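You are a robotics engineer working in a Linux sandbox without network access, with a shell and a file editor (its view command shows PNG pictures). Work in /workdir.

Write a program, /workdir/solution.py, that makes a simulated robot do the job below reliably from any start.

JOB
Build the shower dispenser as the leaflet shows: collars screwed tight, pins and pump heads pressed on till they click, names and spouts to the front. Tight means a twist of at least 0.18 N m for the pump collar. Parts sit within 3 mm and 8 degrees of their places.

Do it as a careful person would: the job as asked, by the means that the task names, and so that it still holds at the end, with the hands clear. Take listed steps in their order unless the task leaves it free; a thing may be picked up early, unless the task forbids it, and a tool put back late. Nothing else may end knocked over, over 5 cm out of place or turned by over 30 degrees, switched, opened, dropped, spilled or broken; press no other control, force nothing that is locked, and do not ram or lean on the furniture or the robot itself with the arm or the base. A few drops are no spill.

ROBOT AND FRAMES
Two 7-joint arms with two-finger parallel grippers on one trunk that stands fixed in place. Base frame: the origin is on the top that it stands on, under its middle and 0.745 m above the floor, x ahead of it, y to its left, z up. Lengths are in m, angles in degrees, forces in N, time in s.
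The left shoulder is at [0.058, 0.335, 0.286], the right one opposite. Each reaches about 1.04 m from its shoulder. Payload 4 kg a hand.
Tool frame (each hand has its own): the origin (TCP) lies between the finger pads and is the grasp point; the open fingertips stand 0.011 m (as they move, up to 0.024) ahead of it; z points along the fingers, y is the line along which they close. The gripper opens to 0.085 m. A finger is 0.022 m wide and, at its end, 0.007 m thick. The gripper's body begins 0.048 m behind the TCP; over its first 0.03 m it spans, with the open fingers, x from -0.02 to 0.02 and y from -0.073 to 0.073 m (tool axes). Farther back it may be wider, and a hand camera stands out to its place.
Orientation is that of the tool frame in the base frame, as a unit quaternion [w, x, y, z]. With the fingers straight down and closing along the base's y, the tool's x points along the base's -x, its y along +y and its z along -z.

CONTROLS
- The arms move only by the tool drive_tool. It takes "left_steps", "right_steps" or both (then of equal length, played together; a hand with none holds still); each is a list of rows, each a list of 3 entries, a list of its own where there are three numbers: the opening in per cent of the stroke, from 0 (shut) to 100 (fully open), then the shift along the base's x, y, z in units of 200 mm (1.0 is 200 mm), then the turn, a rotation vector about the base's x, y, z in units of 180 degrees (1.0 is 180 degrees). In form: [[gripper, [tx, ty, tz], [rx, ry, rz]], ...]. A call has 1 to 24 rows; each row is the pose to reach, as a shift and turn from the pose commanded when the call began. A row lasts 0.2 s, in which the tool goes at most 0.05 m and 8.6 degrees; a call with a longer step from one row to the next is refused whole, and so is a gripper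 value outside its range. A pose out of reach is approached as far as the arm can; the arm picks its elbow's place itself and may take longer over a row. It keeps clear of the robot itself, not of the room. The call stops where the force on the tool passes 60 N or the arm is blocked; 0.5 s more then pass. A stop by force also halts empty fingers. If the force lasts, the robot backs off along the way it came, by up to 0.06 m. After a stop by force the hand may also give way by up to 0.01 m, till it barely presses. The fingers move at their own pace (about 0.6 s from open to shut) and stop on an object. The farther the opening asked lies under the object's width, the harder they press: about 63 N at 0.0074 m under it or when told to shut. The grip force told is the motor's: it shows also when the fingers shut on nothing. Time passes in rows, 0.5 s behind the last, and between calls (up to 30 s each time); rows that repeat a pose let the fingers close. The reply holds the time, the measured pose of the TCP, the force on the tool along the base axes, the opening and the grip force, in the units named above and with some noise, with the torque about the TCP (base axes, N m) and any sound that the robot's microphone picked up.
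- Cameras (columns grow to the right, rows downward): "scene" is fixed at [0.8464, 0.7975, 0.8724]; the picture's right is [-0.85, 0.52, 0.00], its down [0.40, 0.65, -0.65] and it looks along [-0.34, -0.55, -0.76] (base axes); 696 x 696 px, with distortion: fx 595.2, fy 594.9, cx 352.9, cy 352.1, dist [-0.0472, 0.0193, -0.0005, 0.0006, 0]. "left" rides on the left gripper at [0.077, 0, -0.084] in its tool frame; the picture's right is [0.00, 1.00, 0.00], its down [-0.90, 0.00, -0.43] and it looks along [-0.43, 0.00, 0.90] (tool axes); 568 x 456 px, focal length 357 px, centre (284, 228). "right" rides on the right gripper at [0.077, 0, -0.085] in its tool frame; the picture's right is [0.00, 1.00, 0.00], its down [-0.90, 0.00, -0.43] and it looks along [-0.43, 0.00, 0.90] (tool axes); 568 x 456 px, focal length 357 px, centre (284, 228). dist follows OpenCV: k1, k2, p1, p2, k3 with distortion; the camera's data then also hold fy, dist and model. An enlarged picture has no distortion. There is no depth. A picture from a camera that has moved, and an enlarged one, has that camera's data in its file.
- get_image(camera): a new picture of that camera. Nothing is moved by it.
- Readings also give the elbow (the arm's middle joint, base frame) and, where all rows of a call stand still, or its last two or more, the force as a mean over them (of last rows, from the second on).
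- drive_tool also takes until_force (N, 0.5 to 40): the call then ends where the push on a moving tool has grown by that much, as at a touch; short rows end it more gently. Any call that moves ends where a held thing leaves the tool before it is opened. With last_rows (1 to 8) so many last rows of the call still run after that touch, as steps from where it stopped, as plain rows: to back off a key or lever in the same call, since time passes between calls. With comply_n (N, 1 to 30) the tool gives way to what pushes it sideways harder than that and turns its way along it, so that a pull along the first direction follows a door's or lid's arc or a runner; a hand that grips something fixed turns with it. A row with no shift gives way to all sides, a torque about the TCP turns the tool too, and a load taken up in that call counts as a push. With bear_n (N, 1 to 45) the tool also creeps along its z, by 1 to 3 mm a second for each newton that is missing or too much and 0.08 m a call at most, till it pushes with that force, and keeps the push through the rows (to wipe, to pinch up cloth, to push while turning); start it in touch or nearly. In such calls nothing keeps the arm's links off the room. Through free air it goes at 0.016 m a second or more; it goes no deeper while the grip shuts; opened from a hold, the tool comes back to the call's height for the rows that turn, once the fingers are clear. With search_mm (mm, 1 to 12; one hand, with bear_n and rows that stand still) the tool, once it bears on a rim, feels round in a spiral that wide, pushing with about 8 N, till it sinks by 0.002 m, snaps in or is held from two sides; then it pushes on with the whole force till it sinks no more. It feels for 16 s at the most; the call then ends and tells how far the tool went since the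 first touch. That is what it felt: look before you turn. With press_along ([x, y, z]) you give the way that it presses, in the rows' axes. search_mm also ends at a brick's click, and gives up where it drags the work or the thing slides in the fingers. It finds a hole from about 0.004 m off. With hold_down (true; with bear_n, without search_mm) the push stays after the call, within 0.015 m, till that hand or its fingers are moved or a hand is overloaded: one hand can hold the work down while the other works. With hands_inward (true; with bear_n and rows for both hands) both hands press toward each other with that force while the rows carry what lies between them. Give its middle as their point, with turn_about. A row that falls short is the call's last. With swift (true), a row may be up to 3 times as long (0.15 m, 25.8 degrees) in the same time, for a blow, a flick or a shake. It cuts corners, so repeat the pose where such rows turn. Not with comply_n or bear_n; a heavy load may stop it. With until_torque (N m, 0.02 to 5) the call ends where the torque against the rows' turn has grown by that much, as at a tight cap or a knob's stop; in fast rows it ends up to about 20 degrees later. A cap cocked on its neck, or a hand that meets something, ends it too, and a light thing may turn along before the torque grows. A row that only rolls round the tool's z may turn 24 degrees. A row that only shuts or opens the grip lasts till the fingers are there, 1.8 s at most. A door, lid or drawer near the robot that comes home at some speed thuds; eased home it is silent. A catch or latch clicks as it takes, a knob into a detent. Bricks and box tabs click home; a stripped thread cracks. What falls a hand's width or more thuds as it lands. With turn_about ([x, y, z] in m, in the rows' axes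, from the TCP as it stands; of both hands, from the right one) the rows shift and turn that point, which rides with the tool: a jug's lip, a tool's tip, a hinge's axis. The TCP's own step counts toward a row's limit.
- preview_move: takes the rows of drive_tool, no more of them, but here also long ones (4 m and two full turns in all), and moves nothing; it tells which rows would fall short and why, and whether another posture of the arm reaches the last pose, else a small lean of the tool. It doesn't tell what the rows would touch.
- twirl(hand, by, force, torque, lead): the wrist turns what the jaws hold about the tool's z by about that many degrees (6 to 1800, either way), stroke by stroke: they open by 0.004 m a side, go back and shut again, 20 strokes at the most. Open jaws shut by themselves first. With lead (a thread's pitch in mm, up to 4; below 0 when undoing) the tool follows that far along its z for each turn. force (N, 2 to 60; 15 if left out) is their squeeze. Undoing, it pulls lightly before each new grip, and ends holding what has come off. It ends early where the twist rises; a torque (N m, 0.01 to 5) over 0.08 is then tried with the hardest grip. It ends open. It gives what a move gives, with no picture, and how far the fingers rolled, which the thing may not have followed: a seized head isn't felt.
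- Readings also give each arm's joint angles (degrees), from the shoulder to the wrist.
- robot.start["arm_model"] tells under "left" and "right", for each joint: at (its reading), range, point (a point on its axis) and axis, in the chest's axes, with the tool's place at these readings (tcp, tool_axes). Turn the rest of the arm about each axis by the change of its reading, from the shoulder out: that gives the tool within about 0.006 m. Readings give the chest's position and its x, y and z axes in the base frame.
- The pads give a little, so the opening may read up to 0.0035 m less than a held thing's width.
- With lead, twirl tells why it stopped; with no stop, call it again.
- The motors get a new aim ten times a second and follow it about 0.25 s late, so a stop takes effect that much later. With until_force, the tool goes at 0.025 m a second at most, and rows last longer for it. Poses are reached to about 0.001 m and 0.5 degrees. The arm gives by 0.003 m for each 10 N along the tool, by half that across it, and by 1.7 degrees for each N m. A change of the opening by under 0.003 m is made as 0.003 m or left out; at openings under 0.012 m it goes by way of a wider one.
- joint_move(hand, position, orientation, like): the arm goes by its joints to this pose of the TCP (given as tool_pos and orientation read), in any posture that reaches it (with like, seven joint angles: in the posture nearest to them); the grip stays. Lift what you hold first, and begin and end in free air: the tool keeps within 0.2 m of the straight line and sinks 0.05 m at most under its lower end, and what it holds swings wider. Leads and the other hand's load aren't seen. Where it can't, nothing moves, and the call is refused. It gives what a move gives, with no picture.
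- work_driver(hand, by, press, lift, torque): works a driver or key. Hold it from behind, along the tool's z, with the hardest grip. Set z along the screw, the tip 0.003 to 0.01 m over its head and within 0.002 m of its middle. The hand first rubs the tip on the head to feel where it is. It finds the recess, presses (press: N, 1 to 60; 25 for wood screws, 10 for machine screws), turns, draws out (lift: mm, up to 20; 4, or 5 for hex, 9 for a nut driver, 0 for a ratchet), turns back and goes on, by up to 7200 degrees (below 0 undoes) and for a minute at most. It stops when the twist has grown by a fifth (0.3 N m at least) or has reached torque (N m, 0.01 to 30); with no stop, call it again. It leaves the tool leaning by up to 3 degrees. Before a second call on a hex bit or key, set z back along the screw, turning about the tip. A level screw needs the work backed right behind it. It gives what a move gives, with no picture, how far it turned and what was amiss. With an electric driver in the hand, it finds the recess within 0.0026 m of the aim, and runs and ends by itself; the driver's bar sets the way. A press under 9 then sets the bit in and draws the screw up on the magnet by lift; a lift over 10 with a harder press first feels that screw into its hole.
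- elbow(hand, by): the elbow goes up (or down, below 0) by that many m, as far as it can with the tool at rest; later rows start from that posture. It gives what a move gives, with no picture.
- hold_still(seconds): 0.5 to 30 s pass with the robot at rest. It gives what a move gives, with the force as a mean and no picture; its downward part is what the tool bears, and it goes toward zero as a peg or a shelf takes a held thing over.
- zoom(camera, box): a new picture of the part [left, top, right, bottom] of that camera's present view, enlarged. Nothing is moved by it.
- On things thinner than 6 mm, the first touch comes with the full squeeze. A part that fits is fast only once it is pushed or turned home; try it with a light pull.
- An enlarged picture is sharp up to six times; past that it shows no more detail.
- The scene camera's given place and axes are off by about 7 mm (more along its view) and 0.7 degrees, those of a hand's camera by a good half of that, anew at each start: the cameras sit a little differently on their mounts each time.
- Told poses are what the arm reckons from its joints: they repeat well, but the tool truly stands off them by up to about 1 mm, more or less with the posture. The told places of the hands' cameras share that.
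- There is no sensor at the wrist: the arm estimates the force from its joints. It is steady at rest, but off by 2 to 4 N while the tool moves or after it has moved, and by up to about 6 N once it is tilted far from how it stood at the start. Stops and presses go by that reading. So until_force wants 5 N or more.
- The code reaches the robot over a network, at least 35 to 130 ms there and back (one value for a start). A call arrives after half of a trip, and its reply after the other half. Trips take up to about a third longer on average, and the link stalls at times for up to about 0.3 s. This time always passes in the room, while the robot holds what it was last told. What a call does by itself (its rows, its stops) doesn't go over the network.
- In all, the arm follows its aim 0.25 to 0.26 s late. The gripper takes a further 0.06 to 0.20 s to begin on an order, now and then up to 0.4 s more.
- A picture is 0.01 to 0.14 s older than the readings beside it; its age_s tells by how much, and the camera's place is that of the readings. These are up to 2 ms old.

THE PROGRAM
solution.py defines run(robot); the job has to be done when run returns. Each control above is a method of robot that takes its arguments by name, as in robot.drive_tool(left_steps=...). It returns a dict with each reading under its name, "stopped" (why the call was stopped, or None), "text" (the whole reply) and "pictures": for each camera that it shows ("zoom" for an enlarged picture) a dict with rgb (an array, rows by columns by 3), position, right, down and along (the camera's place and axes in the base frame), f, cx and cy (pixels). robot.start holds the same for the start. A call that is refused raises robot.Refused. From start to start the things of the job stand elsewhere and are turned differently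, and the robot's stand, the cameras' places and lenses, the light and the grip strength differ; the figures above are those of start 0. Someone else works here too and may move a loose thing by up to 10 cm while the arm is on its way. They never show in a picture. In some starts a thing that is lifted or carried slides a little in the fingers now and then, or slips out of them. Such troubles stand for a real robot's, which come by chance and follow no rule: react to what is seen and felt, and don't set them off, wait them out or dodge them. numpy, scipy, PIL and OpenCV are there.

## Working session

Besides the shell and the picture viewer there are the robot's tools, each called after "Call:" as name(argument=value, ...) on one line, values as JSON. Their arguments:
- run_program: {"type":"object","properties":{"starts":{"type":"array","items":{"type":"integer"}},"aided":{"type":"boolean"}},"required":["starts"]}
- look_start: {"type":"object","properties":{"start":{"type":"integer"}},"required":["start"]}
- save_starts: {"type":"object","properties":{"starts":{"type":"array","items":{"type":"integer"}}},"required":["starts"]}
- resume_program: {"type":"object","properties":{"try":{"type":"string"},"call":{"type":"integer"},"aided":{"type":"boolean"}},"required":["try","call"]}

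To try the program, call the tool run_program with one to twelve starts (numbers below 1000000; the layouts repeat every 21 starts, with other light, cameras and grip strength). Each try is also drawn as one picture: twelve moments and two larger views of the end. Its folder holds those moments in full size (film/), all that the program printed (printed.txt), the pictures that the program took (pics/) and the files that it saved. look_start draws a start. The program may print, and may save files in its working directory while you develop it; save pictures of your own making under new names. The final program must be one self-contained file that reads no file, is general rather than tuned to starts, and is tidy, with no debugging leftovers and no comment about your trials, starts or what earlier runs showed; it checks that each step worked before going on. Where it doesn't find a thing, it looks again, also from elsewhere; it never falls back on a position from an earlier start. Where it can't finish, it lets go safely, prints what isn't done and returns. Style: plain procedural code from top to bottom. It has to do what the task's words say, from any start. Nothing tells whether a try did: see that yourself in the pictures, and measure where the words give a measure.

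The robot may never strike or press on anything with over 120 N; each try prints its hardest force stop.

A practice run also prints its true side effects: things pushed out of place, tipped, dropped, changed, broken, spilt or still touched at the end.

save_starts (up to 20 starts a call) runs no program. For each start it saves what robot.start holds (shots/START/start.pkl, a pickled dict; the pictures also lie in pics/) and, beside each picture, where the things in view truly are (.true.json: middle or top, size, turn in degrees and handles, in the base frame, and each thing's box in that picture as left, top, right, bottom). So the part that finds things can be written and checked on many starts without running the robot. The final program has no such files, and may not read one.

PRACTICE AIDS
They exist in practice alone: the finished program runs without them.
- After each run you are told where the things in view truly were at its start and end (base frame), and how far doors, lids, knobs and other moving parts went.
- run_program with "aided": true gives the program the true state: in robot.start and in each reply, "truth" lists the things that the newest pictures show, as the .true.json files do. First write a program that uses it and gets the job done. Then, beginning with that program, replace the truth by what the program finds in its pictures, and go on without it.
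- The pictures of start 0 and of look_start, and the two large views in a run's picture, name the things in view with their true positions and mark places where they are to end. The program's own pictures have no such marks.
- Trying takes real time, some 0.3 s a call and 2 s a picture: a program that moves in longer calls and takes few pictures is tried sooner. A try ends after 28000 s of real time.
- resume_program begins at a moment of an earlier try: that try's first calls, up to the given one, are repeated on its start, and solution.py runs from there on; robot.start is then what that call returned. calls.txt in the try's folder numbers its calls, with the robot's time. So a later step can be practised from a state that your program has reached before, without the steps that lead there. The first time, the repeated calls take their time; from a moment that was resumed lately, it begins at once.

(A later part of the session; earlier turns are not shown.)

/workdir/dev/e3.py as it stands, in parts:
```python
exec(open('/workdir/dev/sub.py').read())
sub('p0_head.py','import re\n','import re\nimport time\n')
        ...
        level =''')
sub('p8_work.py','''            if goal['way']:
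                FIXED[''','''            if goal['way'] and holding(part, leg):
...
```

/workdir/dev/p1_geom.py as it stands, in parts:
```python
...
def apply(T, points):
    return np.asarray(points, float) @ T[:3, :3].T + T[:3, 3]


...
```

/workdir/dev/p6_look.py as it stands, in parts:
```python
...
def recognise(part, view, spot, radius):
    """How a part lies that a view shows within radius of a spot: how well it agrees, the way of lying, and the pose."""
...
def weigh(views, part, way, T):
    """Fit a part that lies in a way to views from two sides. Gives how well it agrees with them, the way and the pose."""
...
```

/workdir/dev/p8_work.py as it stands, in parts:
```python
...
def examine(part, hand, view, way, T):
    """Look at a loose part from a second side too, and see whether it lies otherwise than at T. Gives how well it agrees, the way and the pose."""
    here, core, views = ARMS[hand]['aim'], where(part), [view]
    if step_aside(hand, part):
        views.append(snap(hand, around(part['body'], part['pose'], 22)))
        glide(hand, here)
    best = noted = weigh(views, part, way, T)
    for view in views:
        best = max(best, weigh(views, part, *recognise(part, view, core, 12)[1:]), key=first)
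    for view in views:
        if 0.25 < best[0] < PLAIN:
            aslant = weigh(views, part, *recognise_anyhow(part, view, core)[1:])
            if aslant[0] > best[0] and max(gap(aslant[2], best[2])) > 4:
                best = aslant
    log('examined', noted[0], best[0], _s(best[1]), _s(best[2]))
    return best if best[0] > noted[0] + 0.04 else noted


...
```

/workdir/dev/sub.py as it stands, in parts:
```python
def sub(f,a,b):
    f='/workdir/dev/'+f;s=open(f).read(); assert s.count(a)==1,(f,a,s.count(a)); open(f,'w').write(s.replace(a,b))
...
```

```bash
cd /workdir && cat dev/p6_look.py
```

```text
# ---------------------------------------------------------------- looking

LENSES = {}
CASTS = {}
MAT_COLOUR = np.array([-0.085, 0, -0.085])
PLAIN, CERTAIN, SURE, DOUBTFUL, LIKELY = 0.86, 0.8, 0.72, 0.62, 0.55


def lens(name):
    """A camera's whole view as the camera stands now, without a new picture."""
    return dict(LENSES[name], told=tool(name) @ MOUNT) if name in HANDS else LENSES[name]


def white_balance(view):
    """Note a camera's colour cast by how it has shown the bare mat so far."""
    casts = CASTS.setdefault(view['name'], [])
    if len(view['mat']) > 250:
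        colour = np.median(np.log(sample(view['rgb'], view['mat']) + 6.0), 0)
        casts.append(np.clip(colour - colour[1] - MAT_COLOUR, -0.12, 0.12))
    if casts:
        view['cast'] = np.median(casts, 0)


def snap(name, points=None):
    """A new picture without distortion: the part of the view round the points, or all of it."""
    if not STATE['steady']:
        command('hold_still', seconds=0.5)
    whole = lens(name)
    size = np.array(whole['rgb'].shape[1::-1], float)
    middle, half = size / 2, size / 2
    if points is not None:
        pixels = np.clip(project(whole, points), 0, size)
        half = size / 2 * np.clip((np.ptp(pixels, axis=0) / size).max() + 0.04, 1 / 6, 1)
        middle = np.clip((pixels.min(0) + pixels.max(0)) / 2, half, size - half)
    window = np.r_[middle - half, middle + half].round().astype(int).tolist()
    view = as_view(command('zoom', camera=name, box=window)['pictures']['zoom'], name)
    if name in HANDS:
        view['tool'] = frame(tool(name)[:3, 3], view['told'][:3, :3] @ MOUNT[:3, :3].T)
        view.update(told=view['tool'] @ MOUNT, blockers=[(fingers(width(name)), view['tool'])])
    else:
        view['blockers'] = arm_solids('left') + arm_solids('right') + robot_feet()
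    if 'mat' in FIXED:
        h, w = view['rgb'].shape[:2]
        pixels = lattice(range(6, w, 12), range(6, h, 12))
        ground = on_level(view, pixels, MAT_TOP + 1)
        bare = depth_in(MAT['solids'][0], apply(inverse(FIXED['mat'][1]), ground) - [0, 0, 3]) > 0
        view['mat'] = pixels[bare & ~covered(view, ground, standing())]
        white_balance(view)
    return view


def around(body, T, margin=6):
    """The corners of a box round a shape."""
    return apply(T, corners(body, margin))


def correct_eye(view, seen, true):
    """Set a camera's mount right by a thing that it saw at one pose and that truly has another."""
    EYES[view['name']] = inverse(view['told']) @ true @ inverse(seen) @ camera(view)


def calibrate(hand):
    """Find how a hand's camera sits, from where it sees the finger pads at three openings."""
    pairs = []
    for opening in (30, 58, STROKE):
        set_opening(hand, opening)
        shown = pads(width(hand))
        view = snap(hand, around(shown, tool(hand), 5))
        pairs.append((dict(view, blockers=[]), pads(width(hand))))
    T = view['tool']
    shifts = lattice(np.arange(-12, 13), np.arange(-12, 13), np.arange(-12, 13, 2)) @ camera(view)[:3, :3].T
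    scores = sum(scan(shot, shown, T, shifts, 0.8) for shot, shown in pairs[1:])
    trials = [fit(pairs, shift(*shifts[k]) @ T, (8, 8, 8, 0.5, 0.5, 0.5), (1.5, 1.2, 1, 0.6, 0.4), prior=T) for k in np.argsort(-scores)[:8]]
    seen, share, _ = fit(pairs, max(trials, key=lambda t: t[1])[0], (8, 8, 8, 1, 1, 1), (1, 0.7, 0.5, 0.4, 0.3, 0.3, 0.3), prior=T)
    correct_eye(view, seen, T)
    return share > 0.55


def viewpoints(hand, point, distance, part):
    """Tool poses from which the hand's camera looks at a point, the easiest to reach first; a part there should not be hidden."""
    world, found, leans = obstacles(hand), [], (20, 0, 35)
    for lean, yaw in itertools.product(leans, range(0, 360, 30)):
        T = shift(*point) @ turn('z', yaw) @ DOWN @ turn('y', lean) @ inverse(MOUNT @ shift(0, 0, distance))
        q, cost = postures(hand, T)
        if len(q) and clearance(np.vstack([placed(hand_cloud(STROKE)[::3], [T]), arm_cloud(hand, q[0])]), world) > 15:
            eye = dict(name=hand, told=T @ MOUNT, blockers=[])
            if not covered(eye, np.array([point]) + [0, 0, 30], [FIXED['leaflet']])[0]:
                blocked = covered(eye, apply(part['pose'], part['body']['P']), standing(part)).mean() if part else 0
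                found.append((cost[0] + np.abs(q[0] - joints(hand)).max() / 100 + leans.index(lean) * 0.7 + 6 * blocked, T))
    return [T for _, T in sorted(found, key=first)]


def look_from(point, distance, skip=0, part=None):
    """Bring a hand's camera over a point, passing over the easiest views if told to. Gives the hand, or None."""
    for hand in sorted(HANDS, key=lambda h: abs(np.linalg.norm(ARMS[h]['shoulder'][:2] - point[:2]) - 450) - 150 * (h == STATE['busy'])):
        poses = viewpoints(hand, point, distance, part)
        for T in (poses[skip:] + poses[:skip])[:3]:
            if use(hand) and travel(hand, T):
                open_to(hand, STROKE)
                return hand
    return None


def use(hand):
    """Make a hand the working one, and park the other."""
    STATE['busy'] = hand
    return park(HANDS[hand == 'left'])


def levelled(T):
    return shift(T[0, 3], T[1, 3], MAT_TOP) @ turn('z', heading(T[:, 0]))


def set_base(T):
    WORK[:] = T
    FIXED['base'] = BASE['solids'] + STOPS, T


WORK = np.eye(4)


def find_workplace():
    """Find the mat, the dispenser's base and the leaflet, and set the scene camera right by the base."""
    view = snap('scene')
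    score, mat = search(view, MAT, 'mat', shift(0, 0, MAT_TOP), about_z(range(0, 180, 3)), np.array([400.0, 0]), 550)
    if score < 0.5:
        return False
    mat = fit([(view, MAT)], mat, (30, 30, 0, 0, 0, 5), (15, 10, 6, 4, 3))[0]
    near = snap('scene', around(MAT, mat, 0) * [0.6, 0.6, 1] + apply(mat, MAT['core']) * [0.4, 0.4, 0])
    tries = []
    for way in (mat, mat @ shift(*MAT['core']) @ turn('z', 180) @ shift(*-MAT['core'])):
        T = search(near, BASE, 'paper', shift(0, 0, MAT_TOP), about_z(heading(way[:, 0]) + np.arange(-12, 13, 4)), apply(way, BASE['core']), 60)[1]
        if T is not None:
            T = fit([(near, BASE)], T, (9, 9, 0, 0, 0, 3), (4, 3, 2, 2, 1.5, 1))[0]
            tries.append((agreement(near, BASE, 'paper', T), way, T))
    score, mat, seen = max(tries, key=first, default=(0, None, None))
    if score < LIKELY:
        return False
    close = snap('scene', around(BASE, seen))
    seen = fit([(close, BASE)], align(close, BASE, seen, 1.2, (-1, 0, 1)), (9, 9, 20, 1, 1, 2), (2, 2, 1.5, 1.2, 1, 0.7, 0.5, 0.5))[0]
    set_base(seen)
    FIXED['mat'] = MAT['solids'], mat
    if not find_leaflet(view):
        return False
    for attempt in range(3):
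        hand = look_from(apply(WORK, BASE['core']), 300, 3 * attempt)
        if hand:
            above = snap(hand, around(BASE, WORK, 25))
            T = search(above, BASE, 'paper', shift(0, 0, MAT_TOP), about_z(heading(WORK[:, 0]) + np.arange(-4, 5, 2)), apply(WORK, BASE['core']), 45)[1]
            if T is not None:
                T = align(above, BASE, align(above, BASE, T, 2, (-2, -1, 0, 1, 2)), 0.8, (-0.5, 0, 0.5))
                T = fit([(above, BASE)], T, (9, 9, 2, 0.1, 0.1, 3), (2, 1.5, 1.2, 1, 0.7, 0.5, 0.4))[0]
                if agreement(above, BASE, 'paper', T) > LIKELY:
                    break
    else:
        return False
    set_base(levelled(T))
    correct_eye(close, seen, WORK)
    mat = shift(*(WORK @ inverse(seen) @ mat)[:2, 3], MAT_TOP) @ turn('z', heading(WORK[:, 0]))
    FIXED['mat'] = MAT['solids'], fit([(view, MAT)], mat, (20, 20, 0, 0, 0, 3), (12, 8, 5, 3, 2))[0]
    return find_leaflet(view)


def find_leaflet(view):
    FIXED.pop('leaflet', None)
    score, T = search(view, LEAFLET, 'paper', LEANING, about_z(heading(WORK[:, 0]) + np.arange(-24, 25, 2)), apply(WORK, [-200, 0, 0]), 140)
    if score < 0.5:
        return False
    FIXED['leaflet'] = [box(-14, 3, -214, 214, -5, 302)], fit([(view, LEAFLET)], T, (20, 20, 0, 0, 0, 5), (10, 7, 5, 4, 3))[0]
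    return True


def headings(part, way, step=7.5):
    """The turns about the vertical under which a part that lies in this way looks different."""
    if abs(way['pose'][2, 2]) < 0.99:
        return np.arange(0, 360, step)
    return np.arange(0, 360 / part['turns'], step) if part['turns'] else [0]


def colour_of(part, way):
    return 'wood' if way['by_holder'] else part['colour']


def rating(view, part, way, T, others):
    """How well a part that lies in a way at T agrees with a view, and what share of it the view shows."""
    score = agreement(view, way['body'], colour_of(part, way), T, others)
    ring = unit(lattice((-2, -1, 1, 2), (-2, -1, 1, 2), [0]))
    if way['by_holder']:
        score *= 1 - 0.5 * sample(likeness(view, 'wood'), project(view, apply(T, 4 * ring + [0, 0, 5]))).mean()
    if part['kind'] == 'head' and T[2, 2] > 0.8:
        middle, rim = (np.median(sample(view['rgb'], project(view, apply(T, r * ring + [0, 0, 18])))) + 6 for r in (2, 8))
        score *= 0.7 + 0.3 * ramp(middle / rim, 0.55, 0.75)
    if part['colour'] == 'white' and way is part['anyhow']:
        inner = apply(T, 0.7 * part['body']['P'][::5] + 0.3 * part['core'])
        score *= ramp(sample(likeness(view, 'white'), project(view, inner)).mean(), 0.2, 0.6)
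    return score, share_shown(view, way['body'], T, others)


def doubt(view, part, T):
    """What it takes off a part's agreement at T that the view shows other, known things there."""
    rest_of_kit = [p for p in PARTS if p is not part and p['pose'] is not None]
    core, others = apply(T, part['core']), standing(part)
    for twin in rest_of_kit:
        if (twin['kind'], twin['colour']) == (part['kind'], part['colour']) and np.linalg.norm(on_level(view, project(view, where(twin)), core[2]) - core) < 8:
            return 1.0
    if part['name'] not in view['like']:
        shapes = [(BASE, WORK), (MAT_RIM, FIXED['mat'][1])] + [(p['detail'], p['pose']) for p in rest_of_kit]
        view['like'][part['name']] = [np.vstack(column) for column in zip(*(edge_points(view, body, U, others)[1:3] for body, U in shapes))]
    known, known_normal = view['like'][part['name']]
    pixels, normal = edge_points(view, part['body'], T, others)[1:3]
    scale, apart = view['f'] / np.linalg.norm(core - camera(view)[:3, 3]), pixels[:, None] - known
    same = (np.abs((apart * known_normal).sum(2)) < scale + 0.5) & (np.linalg.norm(apart, axis=2) < 2.2 * scale + 1) & (np.abs(normal @ known_normal.T) > 0.9)
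    return 0.5 * max(np.average(same.any(1), weights=fair_shares(normal)) - 0.1, 0) if len(pixels) else 1.0


def leeway(part, way, T):
    """How far a fit may shift and turn a part that lies in a way."""
    lean = 4 if part['turns'] == 0 and abs(T[2, 2]) < 0.9 else 0.2
    return (5, 5, 6, 6, 6, 6) if way is part['anyhow'] else (5, 5, 0.4 if part['size'] > 100 else 0.1, lean, lean, 8)


def refine(view, part, way, T, others):
    """Fit a part that lies in the given way to a view, from near its pose. Gives how well it agrees, and the pose."""
    body, spread, reaches = way['body'], leeway(part, way, T), (1.2, 0.9, 0.6, 0.4)
    if way is part['anyhow']:
        rough = [(silhouette(view, part['colour']), body)]
        for reach in np.geomspace(part['size'] / 14, 1.2, 4):
            T = fit(rough, T, spread, (reach, reach), others)[0]
    else:
        yaws = np.arange(-4, 5) * np.clip(200 / part['size'], 1, 2) if len(headings(part, way)) > 1 else (0,)
        T, reaches = align(view, body, T, max(part['size'] / 220, 0.5), yaws, others), (1.6,) + reaches
    T = fit([(view, body)], T, spread, reaches, others)[0]
    score, shown = rating(view, part, way, T, others)
    return score * ramp(shown, 0.15, 0.62), T


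def recognise(part, view, spot, radius):
    """How a part lies that a view shows within radius of a spot: how well it agrees, the way of lying, and the pose."""
    others, best, pixel = standing(part), (0.0, None, None), project(view, spot)
    cloud, step = part_cloud(part), 2.5 if part['turns'] == 2 else 7.5
    firm = standing(*[p for p in PARTS if not p['done']])
    for way, level in itertools.product(part['rests'], (MAT_TOP, 0.0)):
        pose = raised(way['pose'], level)
        centre = on_level(view, pixel, apply(pose, part['core'])[2]) + (apply(pose, way['body']['core']) - apply(pose, part['core']))
        if level in (support(centre, -radius - 4), support(centre, radius + 4)):
            score, T = search(view, way['body'], colour_of(part, way), pose, about_z(headings(part, way, step)), centre, radius, others, 120)
            if score > 0.35:
                score, T = refine(view, part, way, T, others)
                points = placed(cloud, [T])
                score -= 0.04 * (way is not part['rests'][0]) + 0.2 * (level > support(apply(T, part['core']), 4)) + 0.07 * (clearance(points, others) < -4)
                if score > max(best[0], 0.4) and clearance(points, firm) > -4:
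                    best = max(best, (score - doubt(view, part, T), way, T), key=first)
    return best


def leanings(part):
    """Turns that bring all the sides of a part to the top that look different."""
    turns = 4 if part['kind'] == 'plate' else part['turns']
    return [turn('y', tilt) @ turn('z', roll) for tilt in range(0, 181, 15)
            for roll in np.linspace(0, 360 / max(turns, 1), int(24 * np.sin(np.radians(tilt)) / turns) + 1 if turns else 1, endpoint=False)]


def tipped(part, T, axis, degrees):
    """The pose T turned about one of a part's axes through its core."""
    return T @ shift(*part['core']) @ turn(axis, degrees) @ shift(*-part['core'])


def unsteady(part, T, others):
    """How far a part at T floats over what is under it, and what its not resting there takes off its agreement."""
    points = apply(T, part_cloud(part, 3 + part['size'] / 60)[:, :3])
    apart = distances(points, others + [TABLE])
    feet = points[apart < max(apart.min(), 0) + 4, :2] - apply(T, part['core'])[:2]
    overhang = -(feet @ unit(lattice(range(-2, 3), range(-2, 3))).T).max(0).min()
    return apart.min(), 0.2 * ramp(overhang, 3, 12)


def refine_anyhow(view, part, T, others):
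    """Like refine, for a part that may lie at any slant; it has to rest on something and not be about to topple."""
    score, T = refine(view, part, part['anyhow'], T, others)
    floating = unsteady(part, T, others)[0]
    T = shift(*unit(T[:3, 3] - camera(view)[:3, 3]) * np.clip(floating, -10, 10)) @ T
    return score - 0.07 - 0.2 * ramp(abs(floating), 5, 20) - unsteady(part, T, others)[1] - (doubt(view, part, T) if score > 0.45 else 0), T


def weigh(views, part, way, T):
    """Fit a part that lies in a way to views from two sides. Gives how well it agrees with them, the way and the pose."""
    if way is None:
        return 0.0, None, None
    body, others, less = way['body'], standing(part), 0.03 * (way is not part['rests'][0])
    if way is part['anyhow']:
        shifts = np.vstack([np.outer(range(-30, 31), unit(apply(T, part['core']) - camera(view)[:3, 3])) for view in views])
        T = shift(*shifts[sum(scan(view, body, T, shifts, 1, others) for view in views).argmax()]) @ T
    T = fit([(view, body) for view in views], T, leeway(part, way, T), (2.5, 2, 1.6, 1.2, 0.9, 0.6, 0.4), others)[0]
    if way is part['anyhow']:
        less = 0.06 + 0.2 * ramp(abs(unsteady(part, T, others)[0]), 5, 15)
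    scores, shown = np.array([rating(view, part, way, T, others) for view in views]).T
    scores -= [doubt(view, part, T) for view in views]
    return scores @ shown / max(shown.sum(), 0.01) * ramp(shown.max(), 0.15, 0.55) - less, way, T


def recognise_anyhow(part, view, spot):
    """Like recognise, for a part that lies aslant on an edge or on other things."""
    others, leans = standing(part), np.array(leanings(part))
    starts = [search(view, part['body'], part['colour'], shift(*spot - part['core']), yaw @ leans, spot, 0.25 * part['size'], others, 45)[1]
              for yaw in about_z(range(0, 360, 15))]
    found = [(0.0, None)]
    for _ in range(3):
        found = sorted(found + [refine_anyhow(view, part, T, others) for T in starts if T is not None], key=first, reverse=True)
        if not 0.42 < found[0][0] < PLAIN:
            break
        leaders = [T for k, (_, T) in enumerate(found) if T is not None and all(gap(T, U)[1] > 5 for _, U in found[:k] if U is not None)][:3]
        starts = [tipped(part, T, axis, 10 * side) for T in leaders for axis in 'xyz' for side in SIDES]
    return found[0][0], None if found[0][1] is None else part['anyhow'], found[0][1]


def read_label(part, view, T):
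    """Of the four poses in which a name plate fills the same room as at T, the one that has its label where the view shows it."""
    eye, options = camera(view)[:3, 3], []
    before = WORK if part['pose'] is None else part['pose']
    for flip in (np.eye(4), turn('z', 180), turn('x', 180), turn('y', 180)):
        U = T @ shift(0, 0, 15) @ flip @ shift(0, 0, -15)
        facing = unit(apply(inverse(U), eye) - [0, 0, 15])[0]
        points = lattice([2.9 * np.sign(facing)], range(-15, 16, 2), LABEL_ROWS + [30 - z for z in LABEL_ROWS])
        pixels = project(view, apply(U, points))
        shown = in_picture(view, pixels) & ~covered(view, apply(U, points), standing(part) + [part['holder']] * bool(part['holder']))
        wrong = np.abs(1 - sample(likeness(view, part['colour']), pixels) - (facing > 0) * (points[:, 2] > 15))
        options.append((ramp(abs(facing), 0.15, 0.35) * np.mean(wrong * shown) + gap(U, before)[1] / 2000, U))
    return min(options, key=first)[1]


def put_down(part, way, T, view=None):
    """Note that a part lies at T."""
    if way and way['holder'] and (not part['holder'] or way['holder'][0]['edges'] or gap(part['holder'][1], T)[0] < 15):
        part['holder'] = way['holder'], T
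    if part['kind'] == 'bar' and T[2, 2] < 0:
        T = tipped(part, T, 'x', 180)
    if part['turns'] == 0:
        level = unit(np.cross([0, 0, 1] if abs(T[2, 2]) < 0.98 else -WORK[:3, 0], T[:3, 2]))
        T = frame(T[:3, 3], np.column_stack([np.cross(level, T[:3, 2]), level, T[:3, 2]]))
    part.update(pose=read_label(part, view, T) if view and part['kind'] == 'plate' else T, rest=way)


def where(part):
    return apply(part['pose'], part['core'])


def candidates(part, way, view, spots):
    """The likeliest poses round the spots for a part that lies in a way, each with a rough score."""
    others, turns = standing(part), about_z(headings(part, way))
    hits = [search(view, way['body'], colour_of(part, way), raised(way['pose'], c[2]), turns, c, TILE / 2, others) for c in spots]
    hits = [(score - doubt(view, part, T), T) for score, T in sorted(hits, key=first, reverse=True)[:9]
            if score > 0.42 and apply(inverse(WORK) @ T, part['core'])[0] < TABLE_FRONT]
    return [hit for hit in sorted(hits, key=first, reverse=True)[:5] if hit[0] > 0.38]


def landfall(part, view, point):
    """Where a part that is seen at a point comes to rest, going along the line of sight."""
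    ray, world = unit(point - camera(view)[:3, 3]), standing(part) + [TABLE]
    need = min(part['body']['hi'] - part['body']['lo']) / 2 + 2
    steps = (point + t * ray for t in range(-30, 200, 3))
    return next((p for p in steps if clearance(np.array([[*p, need]]), world) < 0), point)


def sighting(part, close, score, way, T):
    """What a close view shows of a part; it counts for less at a spot where something else was taken for the part before."""
    errors = sum(np.linalg.norm(apply(T, part['core']) - spot) < 10 for spot in part['mistaken']) if way else 0
    return score - 0.12 * errors, way, T, close


def seek(part, view, spots, least=SURE, anyhow=False):
    """Search a view for a part round the spots, and make sure of it in an enlarged picture. With anyhow, it may lie at any slant."""
    best, tried, hints = (least, None), [], []
    spots = spots[in_picture(view, project(view, spots), -view['f'] * 80 / camera(view)[2, 3])]
    for way in part['rests']:
        for score, T in candidates(part, way, view, spots) if best[0] < CERTAIN else ():
            core = apply(T, part['core'])
            hints += [(score - np.linalg.norm(core - part['lost_near']) / 2000, core)] if anyhow and not way['by_holder'] else []
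            new = best[0] < CERTAIN and all(np.linalg.norm(core - c) > 0.2 * part['size'] for c in tried)
            if new and refine(view, part, way, T, standing(part))[0] > 0.4:
                tried.append(core)
                close = snap(view['name'], around(way['body'], T, 20))
                best = max(best, sighting(part, close, *recognise(part, close, core, min(0.4 * part['size'], 30))), key=first)
    tried = []
    for _, core in sorted(hints, key=first, reverse=True) if anyhow else ():
        core = landfall(part, view, core)
        if best[0] < CERTAIN and len(tried) < 3 and all(np.linalg.norm(core - c) > 0.25 * part['size'] for c in tried):
            tried.append(core)
            close = snap(view['name'], core + (0.4 * part['size'] + 12) * lattice(SIDES, SIDES, SIDES))
            best = max(best, sighting(part, close, *recognise_anyhow(part, close, core)), key=first)
    if best[1] is not None:
        put_down(part, *best[1:])
    return best[1] is not None


TILE = 110.0


def tiles(centre, count):
    """Spots on the mat or the table, count of them to each side of a centre."""
    steps = range(-count, count + 1)
    return np.array([[*spot[:2], support(spot)] for spot in centre + TILE * lattice(steps, steps, [0])])


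def over_dispenser():
    return apply(WORK, lattice((-20, 90), (-110, 0, 110), [95]))


def regions(anyhow):
    """Spots that cover the mat, and spots that cover the table round it; with anyhow also the top of the dispenser."""
    spots = tiles(WORK[:3, 3], 7)
    spots = spots[apply(inverse(WORK), spots)[:, 0] < TABLE_FRONT + 60]
    outside = -depth_in(MAT['solids'][0], apply(inverse(FIXED['mat'][1]), spots))
    return [spots[outside < 70]] + [over_dispenser()] * anyhow + [spots[(outside >= 70) & (outside < 290)]]


def overview():
    """The scene camera's view of the workplace, with the arms out of the way."""
    for hand in HANDS:
        park(hand)
    return snap('scene', apply(WORK, lattice((-250, 220), (-560, 420), [0])))


def survey(parts):
    """Look for the parts with the scene camera, the big ones first."""
    view = overview()
    for spots in regions(False):
        for part in sorted(parts, key=lambda p: -np.prod(p['body']['hi'] - p['body']['lo']) * (1 + 9 * (p['kind'] == 'bottle'))):
            if part['pose'] is None:
                seek(part, view, spots)
```

```bash
cd /workdir && grep -n -A14 -E "^(#|=)* ?22[0-2]\b" runs/023_start22/texts.txt | cut -c1-420 | head -80; head -c 1500 runs/023_start22/texts.txt; cat runs/023_start22/printed.txt | tail -5
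```

```text
2146:220 drive_tool {'until_force': 7} time_s: 406.1
2147-left_tool_pos: [0.176, 0.6496, 0.4296]
2148-left_orientation: [-0.002, 0.821, 0.571, 0.0]
2149-left_ft_force: [0.0, -0.6, -1.0]
2150-left_moment: [0.26, 0.03, 0.08]
2151-left_gripper_width: 0.0184
2152-left_gripper_force: 0.1
2153-left_joint angles: [-67.7, 3.6, 2.6, 80.3, 0.0, 96.0, 0.6]
2154-left_elbow: [0.0652, 0.357, 0.7061]
2155-right_tool_pos: [0.5683, 0.1936, 0.0607]
2156-right_orientation: [-0.089, 0.703, -0.699, -0.091]
2157-right_ft_force: [-0.1, -0.5, 0.5]
2158-right_moment: [0.06, 0.01, 0.01]
2159-right_gripper_width: 0.0028
2160-right_gripper_force: 45.8
--
2166:221 drive_tool {'until_force': 7} time_s: 407.6
2167-left_tool_pos: [0.176, 0.6495, 0.4296]
2168-left_orientation: [-0.002, 0.821, 0.571, 0.0]
2169-left_ft_force: [0.1, -0.7, -1.0]
2170-left_moment: [0.28, 0.05, 0.08]
2171-left_gripper_width: 0.0184
2172-left_gripper_force: 0.0
2173-left_joint angles: [-67.7, 3.6, 2.6, 80.3, 0.0, 96.0, 0.6]
2174-left_elbow: [0.0652, 0.357, 0.7061]
2175-right_tool_pos: [0.5676, 0.1947, 0.0546]
2176-right_orientation: [-0.089, 0.703, -0.699, -0.091]
2177-right_ft_force: [-0.8, -1.3, 1.0]
2178-right_moment: [0.21, 0.08, 0.03]
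2179-right_gripper_width: 0.0028
2180-right_gripper_force: 45.3
--
2187:222 drive_tool {'bear_n': 10, 'search_mm': 3, 'press_along': [0, 0, -1]} time_s: 411.8
2188-left_tool_pos: [0.176, 0.6495, 0.4296]
2189-left_orientation: [-0.002, 0.821, 0.571, 0.0]
2190-left_ft_force: [-0.4, -0.8, -1.3]
2191-left_mean force: [0.08, -0.62, -0.99]
2192-left_moment: [0.27, -0.04, 0.09]
2193-left_gripper_width: 0.0184
2194-left_gripper_force: 0.1
2195-left_joint angles: [-67.7, 3.6, 2.6, 80.3, 0.0, 96.0, 0.6]
2196-left_elbow: [0.0652, 0.357, 0.7061]
2197-right_tool_pos: [0.5649, 0.1926, 0.0512]
2198-right_orientation: [0.093, -0.7, 0.701, 0.095]
2199-right_ft_force: [0.8, -1.1, 2.4]
2200-right_mean force: [-2.71, -1.92, 7.83]
2201-right_moment: [0.11, 0.19, 0.08]
1 drive_tool {} time_s: 1.2
left_tool_pos: [0.415, 0.4609, 0.4298]
left_orientation: [0.002, 0.0, 1.0, 0.001]
left_ft_force: [0.9, -1.6, -2.0]
left_moment: [0.35, 0.02, -0.01]
left_gripper_width: 0.0852
left_gripper_force: 0.1
left_joint angles: [22.6, 11.4, 55.8, 75.6, -9.5, 97.7, -148.6]
left_elbow: [0.1449, 0.304, 0.6971]
right_tool_pos: [0.499, -0.3353, 0.2446]
right_orientation: [0.001, 0.0, 1.0, 0.0]
right_ft_force: [-0.1, 0.1, 0.1]
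right_moment: [-0.04, -0.02, 0.0]
right_gripper_width: 0.0852
right_gripper_force: 0.1
right_joint angles: [-38.3, 33.1, -60.2, 91.1, 29.7, 73.2, 153.3]
right_elbow: [0.2311, -0.4759, 0.6411]
left joints allow a turn about the tool's z of: [330.0, -60.0]
chest position: [0.0, 0.0, 0.2858]
chest axes: [[1.0, 0.0, 0.0], [0.0, 1.0, 0.0], [0.0, 0.0, 1.0]]
2 drive_tool {} time_s: 3.0
left_tool_pos: [0.415, 0.4611, 0.4296]
left_orientation: [0.001, 0.0, 1.0, 0.001]
left_ft_force: [0.8, -1.3, -1.5]
left_moment: [0.32, 0.01, 0.0]
left_gripper_width: 0.0852
left_gripper_force: 0.1
left_joint angles: [22.5, 11.5, 55.8, 75.5, -9.5, 97.7, -148.6]
left_elbow: [0.1449, 0.304, 0.6971]
right_tool_pos: [0.499, -0.3354, 0.4305]
right_orientation: [0.002, 0.0, 1.0, 0.001]
right_ft_force: [0.1, -0.2, -0.1]
right_moment: [0.02, 0.12, -0.04]
right_gripper_width: 0.0852
right_gripper_force: 0.0
right_joint angles: [-33.7, 27.5, -62.3, 61.1, 24.9, 103.7, 160.7]
right_elbow: [0.2132, -0.4422, 0.6619]
right joints allow a turn about the tool's z of: [360.0, -30.0]
chThe dispenser is built.
```

```bash
cd /workdir && cat dev/p9_run.py dev/p5_move.py
```

```text
# ---------------------------------------------------------------- the job

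PATIENCE = 900.0


def bring(part, leg):
    """Take a part along a leg of its way. Tells whether that has put it into the dispenser."""
    if not take(part, leg):
        return False
    if put(part, leg):
        return not leg['goal']['way']
    hand, goal = leg['hand'], leg['goal']
    near = tool(hand)[:3, 3]
    if holding(part, leg):
        glide(hand, raised(ARMS[hand]['aim'], 25 - near[2]), 4, until_force=6)
        let_go(part, leg)
    elif not goal['way'] and np.linalg.norm((tool(hand) @ part['grip'] - goal['pose'])[:2, 3]) < 10:
        let_go(part, leg)
        put_down(part, None, goal['pose'])
        if measure(part, hand, SURE):
            return True
    lose(part, near)
    return False


def make_room(part):
    """Put aside the nearest loose part that hems in a part or its place. Tells whether there was one that could be taken."""
    cloud = placed(part_cloud(part), [part['pose'], WORK @ part['place']])
    loose = [p for p in PARTS if p is not part and not p['done'] and p['pose'] is not None and p['rest'] and not p['rest']['by_holder']]
    for apart, other in sorted(((clearance(cloud, [(p['body']['solids'], p['pose'])], 70.0), p) for p in loose), key=first):
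        leg = apart < 70 and come_over(other)
        if leg:
            bring(other, leg)
            return True
    return False


def fasten(part):
    """Check a part that has been put in, and press or screw it home if it needs that. Tells whether it is done."""
    seen = part['kind'] == 'collar' or measure(part, STATE['busy'])
    for _ in range(3):
        if seen and seated(part) and part['rests_at'] and not part['fast']:
            (press if part['clicks'] else tighten)(part)
            part['pose'] = raised(part['pose'], -offset(part)[2] * part['fast'])
            seen = measure(part, STATE['busy'])
    if part['fast'] and not seated(part):
        hand = look_from(where(part), 220, 0, part)
        seen = hand and measure(part, hand)
    return seated(part) and (part['fast'] or seen and not part['rests_at'])


def fit_part(part):
    """Bring a part to its place, fasten it and check it. Tells whether it is done."""
    STATE['give_up'] = time.process_time() + PATIENCE
    for _ in range(16):
        leg = come_over(part)
        if seated(part) or leg and bring(part, leg):
            if fasten(part):
                return True
            if part['fast']:
                return False
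        elif leg is None and (part['pose'] is None or not make_room(part)):
            return False
    return False


def get_ready(robot):
    """Raise the arms, set the cameras right and find the dispenser and the parts. Tells whether that worked."""
    STATE.update(robot=robot, reply=robot.start, steady=False, busy='left', clicks=0, bumps=0, give_up=time.process_time() + PATIENCE)
    read_arms(robot.start)
    LENSES.update({name: as_view(picture, name) for name, picture in robot.start['pictures'].items()})
    PARTS[:] = kit()
    for hand in HANDS:
        glide(hand, raised(tool(hand), 430 - tool(hand)[2, 3]))
    for hand in HANDS:
        park(hand)
        calibrate(hand)
    if not find_workplace():
        return False
    survey(PARTS)
    for part in PARTS:
        if part['pose'] is None:
            find(part)
    tubes = [dict(new_part('empty tube', 'tube', 'wood'), done=True) for part in PARTS if part['kind'] == 'pin' and not part['holder']]
    PARTS.extend(tubes)
    survey(tubes)
    return True


def run(robot):
    try:
        if get_ready(robot):
            for part in PARTS:
                part['done'] = part['done'] or fit_part(part)
                if not part['done']:
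                    break
    except robot.Refused as trouble:
        print('Stopped:', trouble)
    for hand in HANDS:
        park(hand)
    missing = [part['name'] for part in PARTS if not part['done']]
    print('Not done: ' + ', '.join(missing) if missing else 'The dispenser is built.')
# ---------------------------------------------------------------- what stands where

FIXED = {}
PARTS = []
CLOUDS = {}
TABLE = [box(-1500, 1500, -1500, 1500, -100, 0)], np.eye(4)
BEHIND_TRUNK = [box(-1000, -20, -28, 28, 0, 1200)], np.eye(4)


def standing(*skip):
    """Solids and poses of all that is known to stand on the table, but for the given parts and their holders."""
    rest_of_kit = [p for p in PARTS if not any(p is s for s in skip)]
    return (list(FIXED.values()) + [(p['body']['solids'], p['pose']) for p in rest_of_kit if p['pose'] is not None]
            + [p['holder'] for p in rest_of_kit if p['holder']])


def support(point, margin=0.0):
    """The height of the mat or the table under a point, with the mat taken as wider by a margin."""
    mat, (x, y, _) = MAT['solids'][0], apply(inverse(FIXED['mat'][1]), point)
    return MAT_TOP if mat['lo'][0] - margin < x < mat['hi'][0] + margin and abs(y) < mat['hi'][1] + margin else 0.0


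def arm_points(hand, q):
    """Points along the upper arm, the forearm and the wrist for rows of joint angles."""
    T, points, _ = forward(hand, q)
    knots = [points[:, 1], points[:, 3], points[:, 5], T[:, :3, 3] - 200 * T[:, :3, 2]]
    spans = (np.linspace(0.35, 1, 7), np.linspace(0.1, 1, 8), np.linspace(0.3, 1, 3))
    return np.concatenate([a + k * (b - a) for a, b, span in zip(knots, knots[1:], spans) for k in span])


def arm_solids(hand):
    links = [box(x - 45, x + 45, y - 45, y + 45, z - 45, z + 45) for x, y, z in arm_points(hand, joints(hand))]
    return [(links, np.eye(4)), (HAND + fingers(width(hand)), tool(hand))]


def robot_feet():
    return [(TRUNK, np.eye(4))] + [([rod(48, 0, 330, *arm['shoulder'][:2])], np.eye(4)) for arm in ARMS.values()]


def surroundings(part=None):
    """All that a hand has to keep clear of while it holds or grips the part, but for the other arm."""
    return standing(part) + ([part['holder']] if part and part['holder'] else []) + [TABLE, BEHIND_TRUNK] + robot_feet()


def obstacles(hand, part=None):
    return surroundings(part) + arm_solids(HANDS[hand == 'left'])


def hand_cloud(opening):
    """Points on the gripper in the tool frame, each with the room that it needs."""
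    key = round(opening * 2) / 2
    if key not in CLOUDS:
        solids = fingers(key)
        tips = [s for s in solids if s['hi'][2] > fingertip(key) - 10]
        groups = (skin(tips, 3.5), 0), (skin([s for s in solids if s['hi'][2] < fingertip(key) - 10], 8), 2), (skin(HAND, 12), 6)
        CLOUDS[key] = np.vstack([np.column_stack([points, np.full(len(points), need)]) for points, need in groups])
    return CLOUDS[key]


def clearance(cloud, world, enough=25.0):
    """The least room between points, each with its need, and the solids of the world; enough at the most."""
    least, low, high = enough, (cloud[:, :3] - cloud[:, 3:]).min(0), (cloud[:, :3] + cloud[:, 3:]).max(0)
    for solids, T in world:
        hull = bounds(solids)
        reach = apply(T, corners(hull))
        if (reach.min(0) > high + least).any() or (reach.max(0) < low - least).any():
            continue
        near = cloud[cloud[:, 2] - cloud[:, 3] < reach[:, 2].max() + least]
        local = apply(inverse(T), near[:, :3])
        close = -depth_in(hull, local) - near[:, 3] < least
        if close.any():
            least = min(least, *((-depth_in(s, local[close]) - near[close, 3]).min() for s in solids if not s['cut']))
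    return float(least)


def distances(points, world):
    """How far each point is from the nearest solid of the world, or 50 mm at the most."""
    least = np.full(len(points), 50.0)
    for solids, T in world:
        local = apply(inverse(T), points)
        if depth_in(bounds(solids), local).max() > -50:
            least = np.min([least] + [-depth_in(s, local) for s in solids if not s['cut']], 0)
    return least


def part_cloud(part, step=6):
    points = skin(part['body']['solids'], step)
    return np.column_stack([points, np.zeros(len(points))])


def placed(cloud, poses):
    return np.vstack([np.column_stack([apply(T, cloud[:, :3]), cloud[:, 3]]) for T in poses])


def arm_cloud(hand, q):
    points = arm_points(hand, q)
    return np.column_stack([points, np.full(len(points), 60)])


# ---------------------------------------------------------------- moving

def drive(hand, poses, **options):
    """Lead the tool through the poses, one a row. Gives why it was stopped, or None."""
    arm = ARMS[hand]
    for row in range(0, len(poses), 24):
        aim, chunk = arm['aim'], poses[row:row + 24]
        rows = [[float(np.clip(arm['opening'] / STROKE * 100, 0, 100)), ((T[:3, 3] - aim[:3, 3]) / 200).tolist(),
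                 (rotvec(T[:3, :3] @ aim[:3, :3].T) / np.pi).tolist()] for T in chunk]
        stopped = command('drive_tool', **{hand + '_steps': rows}, **options)['stopped']
        arm['aim'] = tool(hand) if stopped else chunk[-1]
        if stopped:
            return stopped
    return None


def glide(hand, T, pace=35.0, **options):
    """Go straight to T, by pace mm a row."""
    start = ARMS[hand]['aim']
    far, turned = gap(start, T)
    count = int(max(far / pace, turned / 7)) + 1
    return drive(hand, [between(start, T, (k + 1) / count) for k in range(count)], **options)


def set_opening(hand, opening):
    ARMS[hand]['opening'] = float(np.clip(opening, 0, STROKE))
    drive(hand, [ARMS[hand]['aim']])


def open_to(hand, opening):
    if abs(opening - ARMS[hand]['opening']) > 2:
        set_opening(hand, opening)


def joint_path(a, b):
    return a + np.linspace(0, 1, int(np.abs(b - a).max() / 3) + 4)[:, None] * (b - a)


def swing(hand, q, halvings=2):
    """Go by the joints to the posture q. Gives why it was stopped, or None.

    It goes in halves where the whole way is refused, or bows so much that the arm would choose a way of its own.
    """
    poses = forward(hand, joint_path(joints(hand), q))[0]
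    T, places, middle = poses[-1], poses[:, :3, 3], (q + joints(hand)) / 2
    bow = np.linalg.norm(places - np.linspace(places[0], places[-1], len(places)), axis=1).max()
    if bow > 140 or places[:, 2].min() < places[[0, -1], 2].min() - 30:
        return swing(hand, middle, halvings) or swing(hand, q, halvings)
    x, y, z, w = Rotation.from_matrix(T[:3, :3]).as_quat()
    try:
        stopped = command('joint_move', hand=hand, position=(T[:3, 3] / 1000).tolist(), orientation=[w, x, y, z], like=q.tolist())['stopped']
    except STATE['robot'].Refused:
        return (swing(hand, middle, halvings - 1) or swing(hand, q, halvings - 1)) if halvings else 'refused'
    ARMS[hand]['aim'] = tool(hand) if stopped else T
    STATE['bumps'] += 'blocked' in str(stopped)
    return stopped


def lifted(hand, q, level):
    """The posture like q with the tool at the level, drawn in toward the shoulder as far as its reach asks."""
    arm, T = ARMS[hand], forward(hand, q)[0][0]
    if level < T[2, 3] + 1:
        return q
    goal = raised(T, level - T[2, 3])
    wrist = goal[:3, 3] - arm['lengths'][2] * goal[:3, 2] - arm['shoulder']
    spare = np.sqrt(max((arm['lengths'][:2].sum() - 10) ** 2 - wrist[2] ** 2, 0)) - np.linalg.norm(wrist[:2])
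    goal[:2, 3] += min(spare, 0) * unit(wrist[:2])
    for share in (0.33, 0.67, 1):
        q = settle(hand, np.atleast_2d(q), between(T, goal, share), 2)[0]
    return q


def way_room(hand, a, b, cloud, world):
    """The least room on the way by the joints from posture a to posture b."""
    path = joint_path(a, b)
    if room(hand, b) < min(room(hand, a), 1) - 0.1:
        return -100.0
    least = clearance(arm_cloud(hand, path), world)
    return least if least < 0 else min(least, clearance(placed(cloud, forward(hand, path)[0]), world))


def route(hand, start, ends, cloud, world, levels):
    """The postures over the start and over one of the ends between which the arm can swing; None if there are none."""
    best, found = 2.0, None
    for (up, down), end in itertools.product(levels, ends):
        a, b = lifted(hand, start, up), lifted(hand, end, down)
        least = way_room(hand, a, b, cloud, world)
        if least > best and min(way_room(hand, start, a, cloud, world), way_room(hand, b, end, cloud, world)) > -6:
            best, found = least, (a, b)
            if least > 16:
                break
    return found


def ways_out(hand, cloud, world):
    """Roomy postures near the present one, on the way to which the arm gets no nearer to what cramps it."""
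    def rooms(q):
        points = np.vstack([arm_cloud(hand, q), placed(cloud, forward(hand, q)[0])])
        return np.array([clearance(points, [thing], 20.0) for thing in world])

    start, chance = joints(hand), np.random.default_rng(0)
    least = np.minimum(rooms(start), 6) - 3
    for spread in np.linspace(8, 35, 400):
        q = start + chance.normal(0, spread, 7)
        if room(hand, q) > 10 and way_room(hand, q, q, cloud, world) > 15 and (rooms(joint_path(start, q)) > least).all():
            yield q


def travel(hand, T, part=None):
    """Bring the tool to T over all that is known, with the part that it holds. Tells whether it got there."""
    world, start = obstacles(hand, part), joints(hand)
    cloud = hand_cloud(width(hand))[::3]
    if part:
        cloud = np.vstack([cloud, placed(part_cloud(part, 8), [part['grip']])])
    far, turned = gap(tool(hand), T)
    if far < 90 and turned < 25:
        end = settle(hand, start[None], T)[0]
        if room(hand, end) > 8 and way_room(hand, start, end, cloud, world) > (2 if far < 25 else 6):
            return not glide(hand, T)
    ends, costs = postures(hand, T)
    ends = ends[np.argsort(costs + np.abs(ends - start).max(1) / 150)]
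    ends = [q for q in ends[:12] if clearance(arm_cloud(hand, q), world) > 0][:4]
    levels = [(z, z) for z in (0, 110, 145) * bool(part) + (180, 220, 270, 330, 400, 480)] + [(220, 0), (0, 220), (400, 0), (0, 400)]
    for q in itertools.chain([start], itertools.islice(ways_out(hand, cloud, world), 6)) if ends else ():
        over = route(hand, q, ends, cloud, world, levels)
        if over:
            stopped = (q is not start and swing(hand, q) or over[0] is not q and glide(hand, forward(hand, over[0])[0][0])
                       or swing(hand, over[1]) or gap(ARMS[hand]['aim'], T)[0] > 0.5 and glide(hand, T))
            return not stopped
    return False


def park(hand):
    """Take an arm up and aside, out of the other arm's way and of the scene camera's view."""
    shoulder = ARMS[hand]['shoulder']
    T = shift(shoulder[0], shoulder[1], 430) @ turn('z', 70 * np.sign(shoulder[1])) @ shift(340, 0, 0) @ turn('z', 180) @ DOWN
    return gap(tool(hand), T)[0] < 5 or travel(hand, T)
```

```bash
cd /workdir && cat dev/sub.py && python - <<'EOF'
exec(open('/workdir/dev/sub.py').read())
sub('p8_work.py', """                best = aslant
""", """                best = max(aslant, weigh(views, part, *recognise(part, view, apply(aslant[2], part['core']), 12)[1:]), key=first)
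""")
EOF
sed -n 48,66p dev/p8_work.py; cat dev/dv.py | head -70
```

```text
def sub(f,a,b):
    f='/workdir/dev/'+f;s=open(f).read(); assert s.count(a)==1,(f,a,s.count(a)); open(f,'w').write(s.replace(a,b))
def between_(f,a,b,new):
    f='/workdir/dev/'+f;s=open(f).read();i=s.index(a);j=s.index(b,i) if b else len(s);open(f,'w').write(s[:i]+new+s[j:])
    if score > least:
        put_down(part, None, T, views[-1])
    return score > least


def examine(part, hand, view, way, T):
    """Look at a loose part from a second side too, and see whether it lies otherwise than at T. Gives how well it agrees, the way and the pose."""
    here, core, views = ARMS[hand]['aim'], where(part), [view]
    if step_aside(hand, part):
        views.append(snap(hand, around(part['body'], part['pose'], 22)))
        glide(hand, here)
    best = noted = weigh(views, part, way, T)
    for view in views:
        best = max(best, weigh(views, part, *recognise(part, view, core, 12)[1:]), key=first)
    for view in views:
        if 0.25 < best[0] < PLAIN:
            aslant = weigh(views, part, *recognise_anyhow(part, view, core)[1:])
            if aslant[0] > best[0] and max(gap(aslant[2], best[2])) > 4:
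                best = max(aslant, weigh(views, part, *recognise(part, view, apply(aslant[2], part['core']), 12)[1:]), key=first)
import re,itertools,numpy as np,cv2,pickle,glob,sys,time
from scipy.spatial.transform import Rotation
from PIL import Image
np.set_printoptions(precision=2,suppress=True,linewidth=170)
for _f in sorted(glob.glob('/workdir/dev/p[1-9]*.py')): exec(compile(open(_f).read(),_f,'exec'))
def load(d,n,ks=None):
    D=pickle.load(open(f'{d}/{n}.pkl','rb'))
    return [dict(as_view(p,D['hand']),r=D['r']) for k,p in enumerate(D['pics']) if ks is None or k in ks]
def draw(view,items,others=(),s=1):
    im=cv2.resize(view['rgb'],None,fx=s,fy=s,interpolation=cv2.INTER_CUBIC)
    for body,T in items:
        X,px,n,o,i=edge_points(view,body,T,others)
        for p,oo in zip((px+.5)*s-.5,o): cv2.circle(im,tuple(int(round(a*16)) for a in p),8,(255,255,0) if oo else (255,0,255),-1,cv2.LINE_8,4)
    return im
def mont(ims,cols,out='/workdir/m.png',scale=1):
    h=max(i.shape[0] for i in ims);w=max(i.shape[1] for i in ims)
    M=np.zeros((h*((len(ims)+cols-1)//cols),w*cols,3),'u1')
    for k,i in enumerate(ims): M[k//cols*h:k//cols*h+i.shape[0],k%cols*w:k%cols*w+i.shape[1]]=i
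    if scale!=1: M=cv2.resize(M,None,fx=scale,fy=scale,interpolation=cv2.INTER_AREA)
    Image.fromarray(M).save(out)
def six(T): return np.r_[T[:3,3],Rotation.from_matrix(T[:3,:3]).as_euler('xyz',degrees=True)]
def joint(items,reaches,eye='left',fixeye=False):
    """items: list of dict(views, make(params)->shape, par{}, free[], T, spread)"""
    for reach in reaches:
        n=6+sum(6+len(it.get('free',[])) for it in items);H=np.zeros((n,n));g=np.zeros(n);k=6;st=[]
        H[:6,:6]=np.diag(np.array([10,10,10,.02,.02,.02])**-2.)*(1e12 if fixeye else 1)
        for it in items:
            free=it.get('free',[]);par=it.get('par',{});b=it['make'](**par);T=it['T'];m=6+len(free);db=[]
            for f in free:
                for e in (.002,-.002):
                    b2=it['make'](**dict(par,**{f:par[f]+e}))
                    if len(b2['P'])==len(b['P']):break
                else: b2=b
                db.append((b2,e))
            ws=[]
            for v in it['views']:
                X,way,e,w,idx=edge_rows(v,b,T,reach,it.get('others',()))
                if not len(X):continue
                C=camera(v);wl=way@C[:3,:3]
                J=np.zeros((len(X),n));J[:,:6]=-np.c_[wl,np.cross(apply(inverse(C),X),wl)]
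                J[:,k:k+6]=np.c_[way,np.cross(X-T[:3,3],way)]
                for j,(b2,eps) in enumerate(db):
                    out=unit(X-apply(T,b['P'][idx]))
                    J[:,k+6+j]=((((b2['P']-b['P'])[idx]@T[:3,:3].T)+out*(b2['radius']-b['radius'])[idx,None])*way).sum(1)/eps
                ww=w/(.35+.5*reach)**2;H+=J.T@(J*ww[:,None]);g+=J.T@(ww*e);ws.append(np.c_[w,e])
            sp=np.array(it.get('spread',[5]*6),float);sp[3:]=np.radians(sp[3:])
            H[k:k+m,k:k+m]+=np.diag(np.r_[np.maximum(sp,1e-6),np.full(len(free),1.)]**-2);k+=m
            ws=np.vstack(ws);st.append((round(np.minimum(ws[:,0]*2.5,1).mean(),2).item(),round(np.sqrt((ws[:,0]*ws[:,1]**2).sum()/ws[:,0].sum()),3).item()))
        x=np.linalg.solve(H,g);sd=np.sqrt(np.diag(np.linalg.inv(H)));EYES[eye]=EYES.get(eye,np.eye(4))@nudge(np.eye(4),x[:6]);k=6
        for it in items:
            it['T']=nudge(it['T'],x[k:k+6]);k+=6;it['sd']={}
            for f in it.get('free',[]): it['par'][f]+=x[k];it['sd'][f]=sd[k];k+=1
    print('eye',six(EYES[eye]),st)
    for it in items: print('  ',it.get('name',''),six(it['T']),' '.join('%s=%.2f(%.2f)'%(f,it['par'][f],it['sd'][f]) for f in it.get('free',[])))
import warnings;warnings.filterwarnings('ignore')
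def rundir(r): return '/workdir/runs/'+r if isinstance(r,str) and not r.startswith('/') else r
def getv(r,n,restore=True):
    D=pickle.load(open('%s/v%03d.pkl'%(rundir(r),n),'rb'));rgb=cv2.imdecode(D['jpg'],1)
    v=dict(D['view'],rgb=rgb,like={},soft=cv2.GaussianBlur(np.sqrt(rgb.astype(np.float32)+12)*20,(0,0),0.8))
    if 'cast' not in v:
        v['cast']=0
        if CASTS.get('run')!=r:
            CASTS.clear();CASTS['run']=r
            for k in range(9,nlast(r),5):
                E=pickle.load(open('%s/v%03d.pkl'%(rundir(r),k),'rb'));white_balance(dict(E['view'],rgb=cv2.imdecode(E['jpg'],1)))
        white_balance(v)
    if restore:
        s=D['state'];EYES.clear();EYES.update(s['EYES']);FIXED.clear();FIXED.update(s['FIXED']);WORK[:]=s['WORK'];ARMS.update(s['ARMS']);STATE.update(reply=D['reply'],busy=s['busy'])
        PARTS[:]=kit()
        PARTS.extend(new_part('tube','tube','wood') for _ in s['parts'][len(PARTS):])
```

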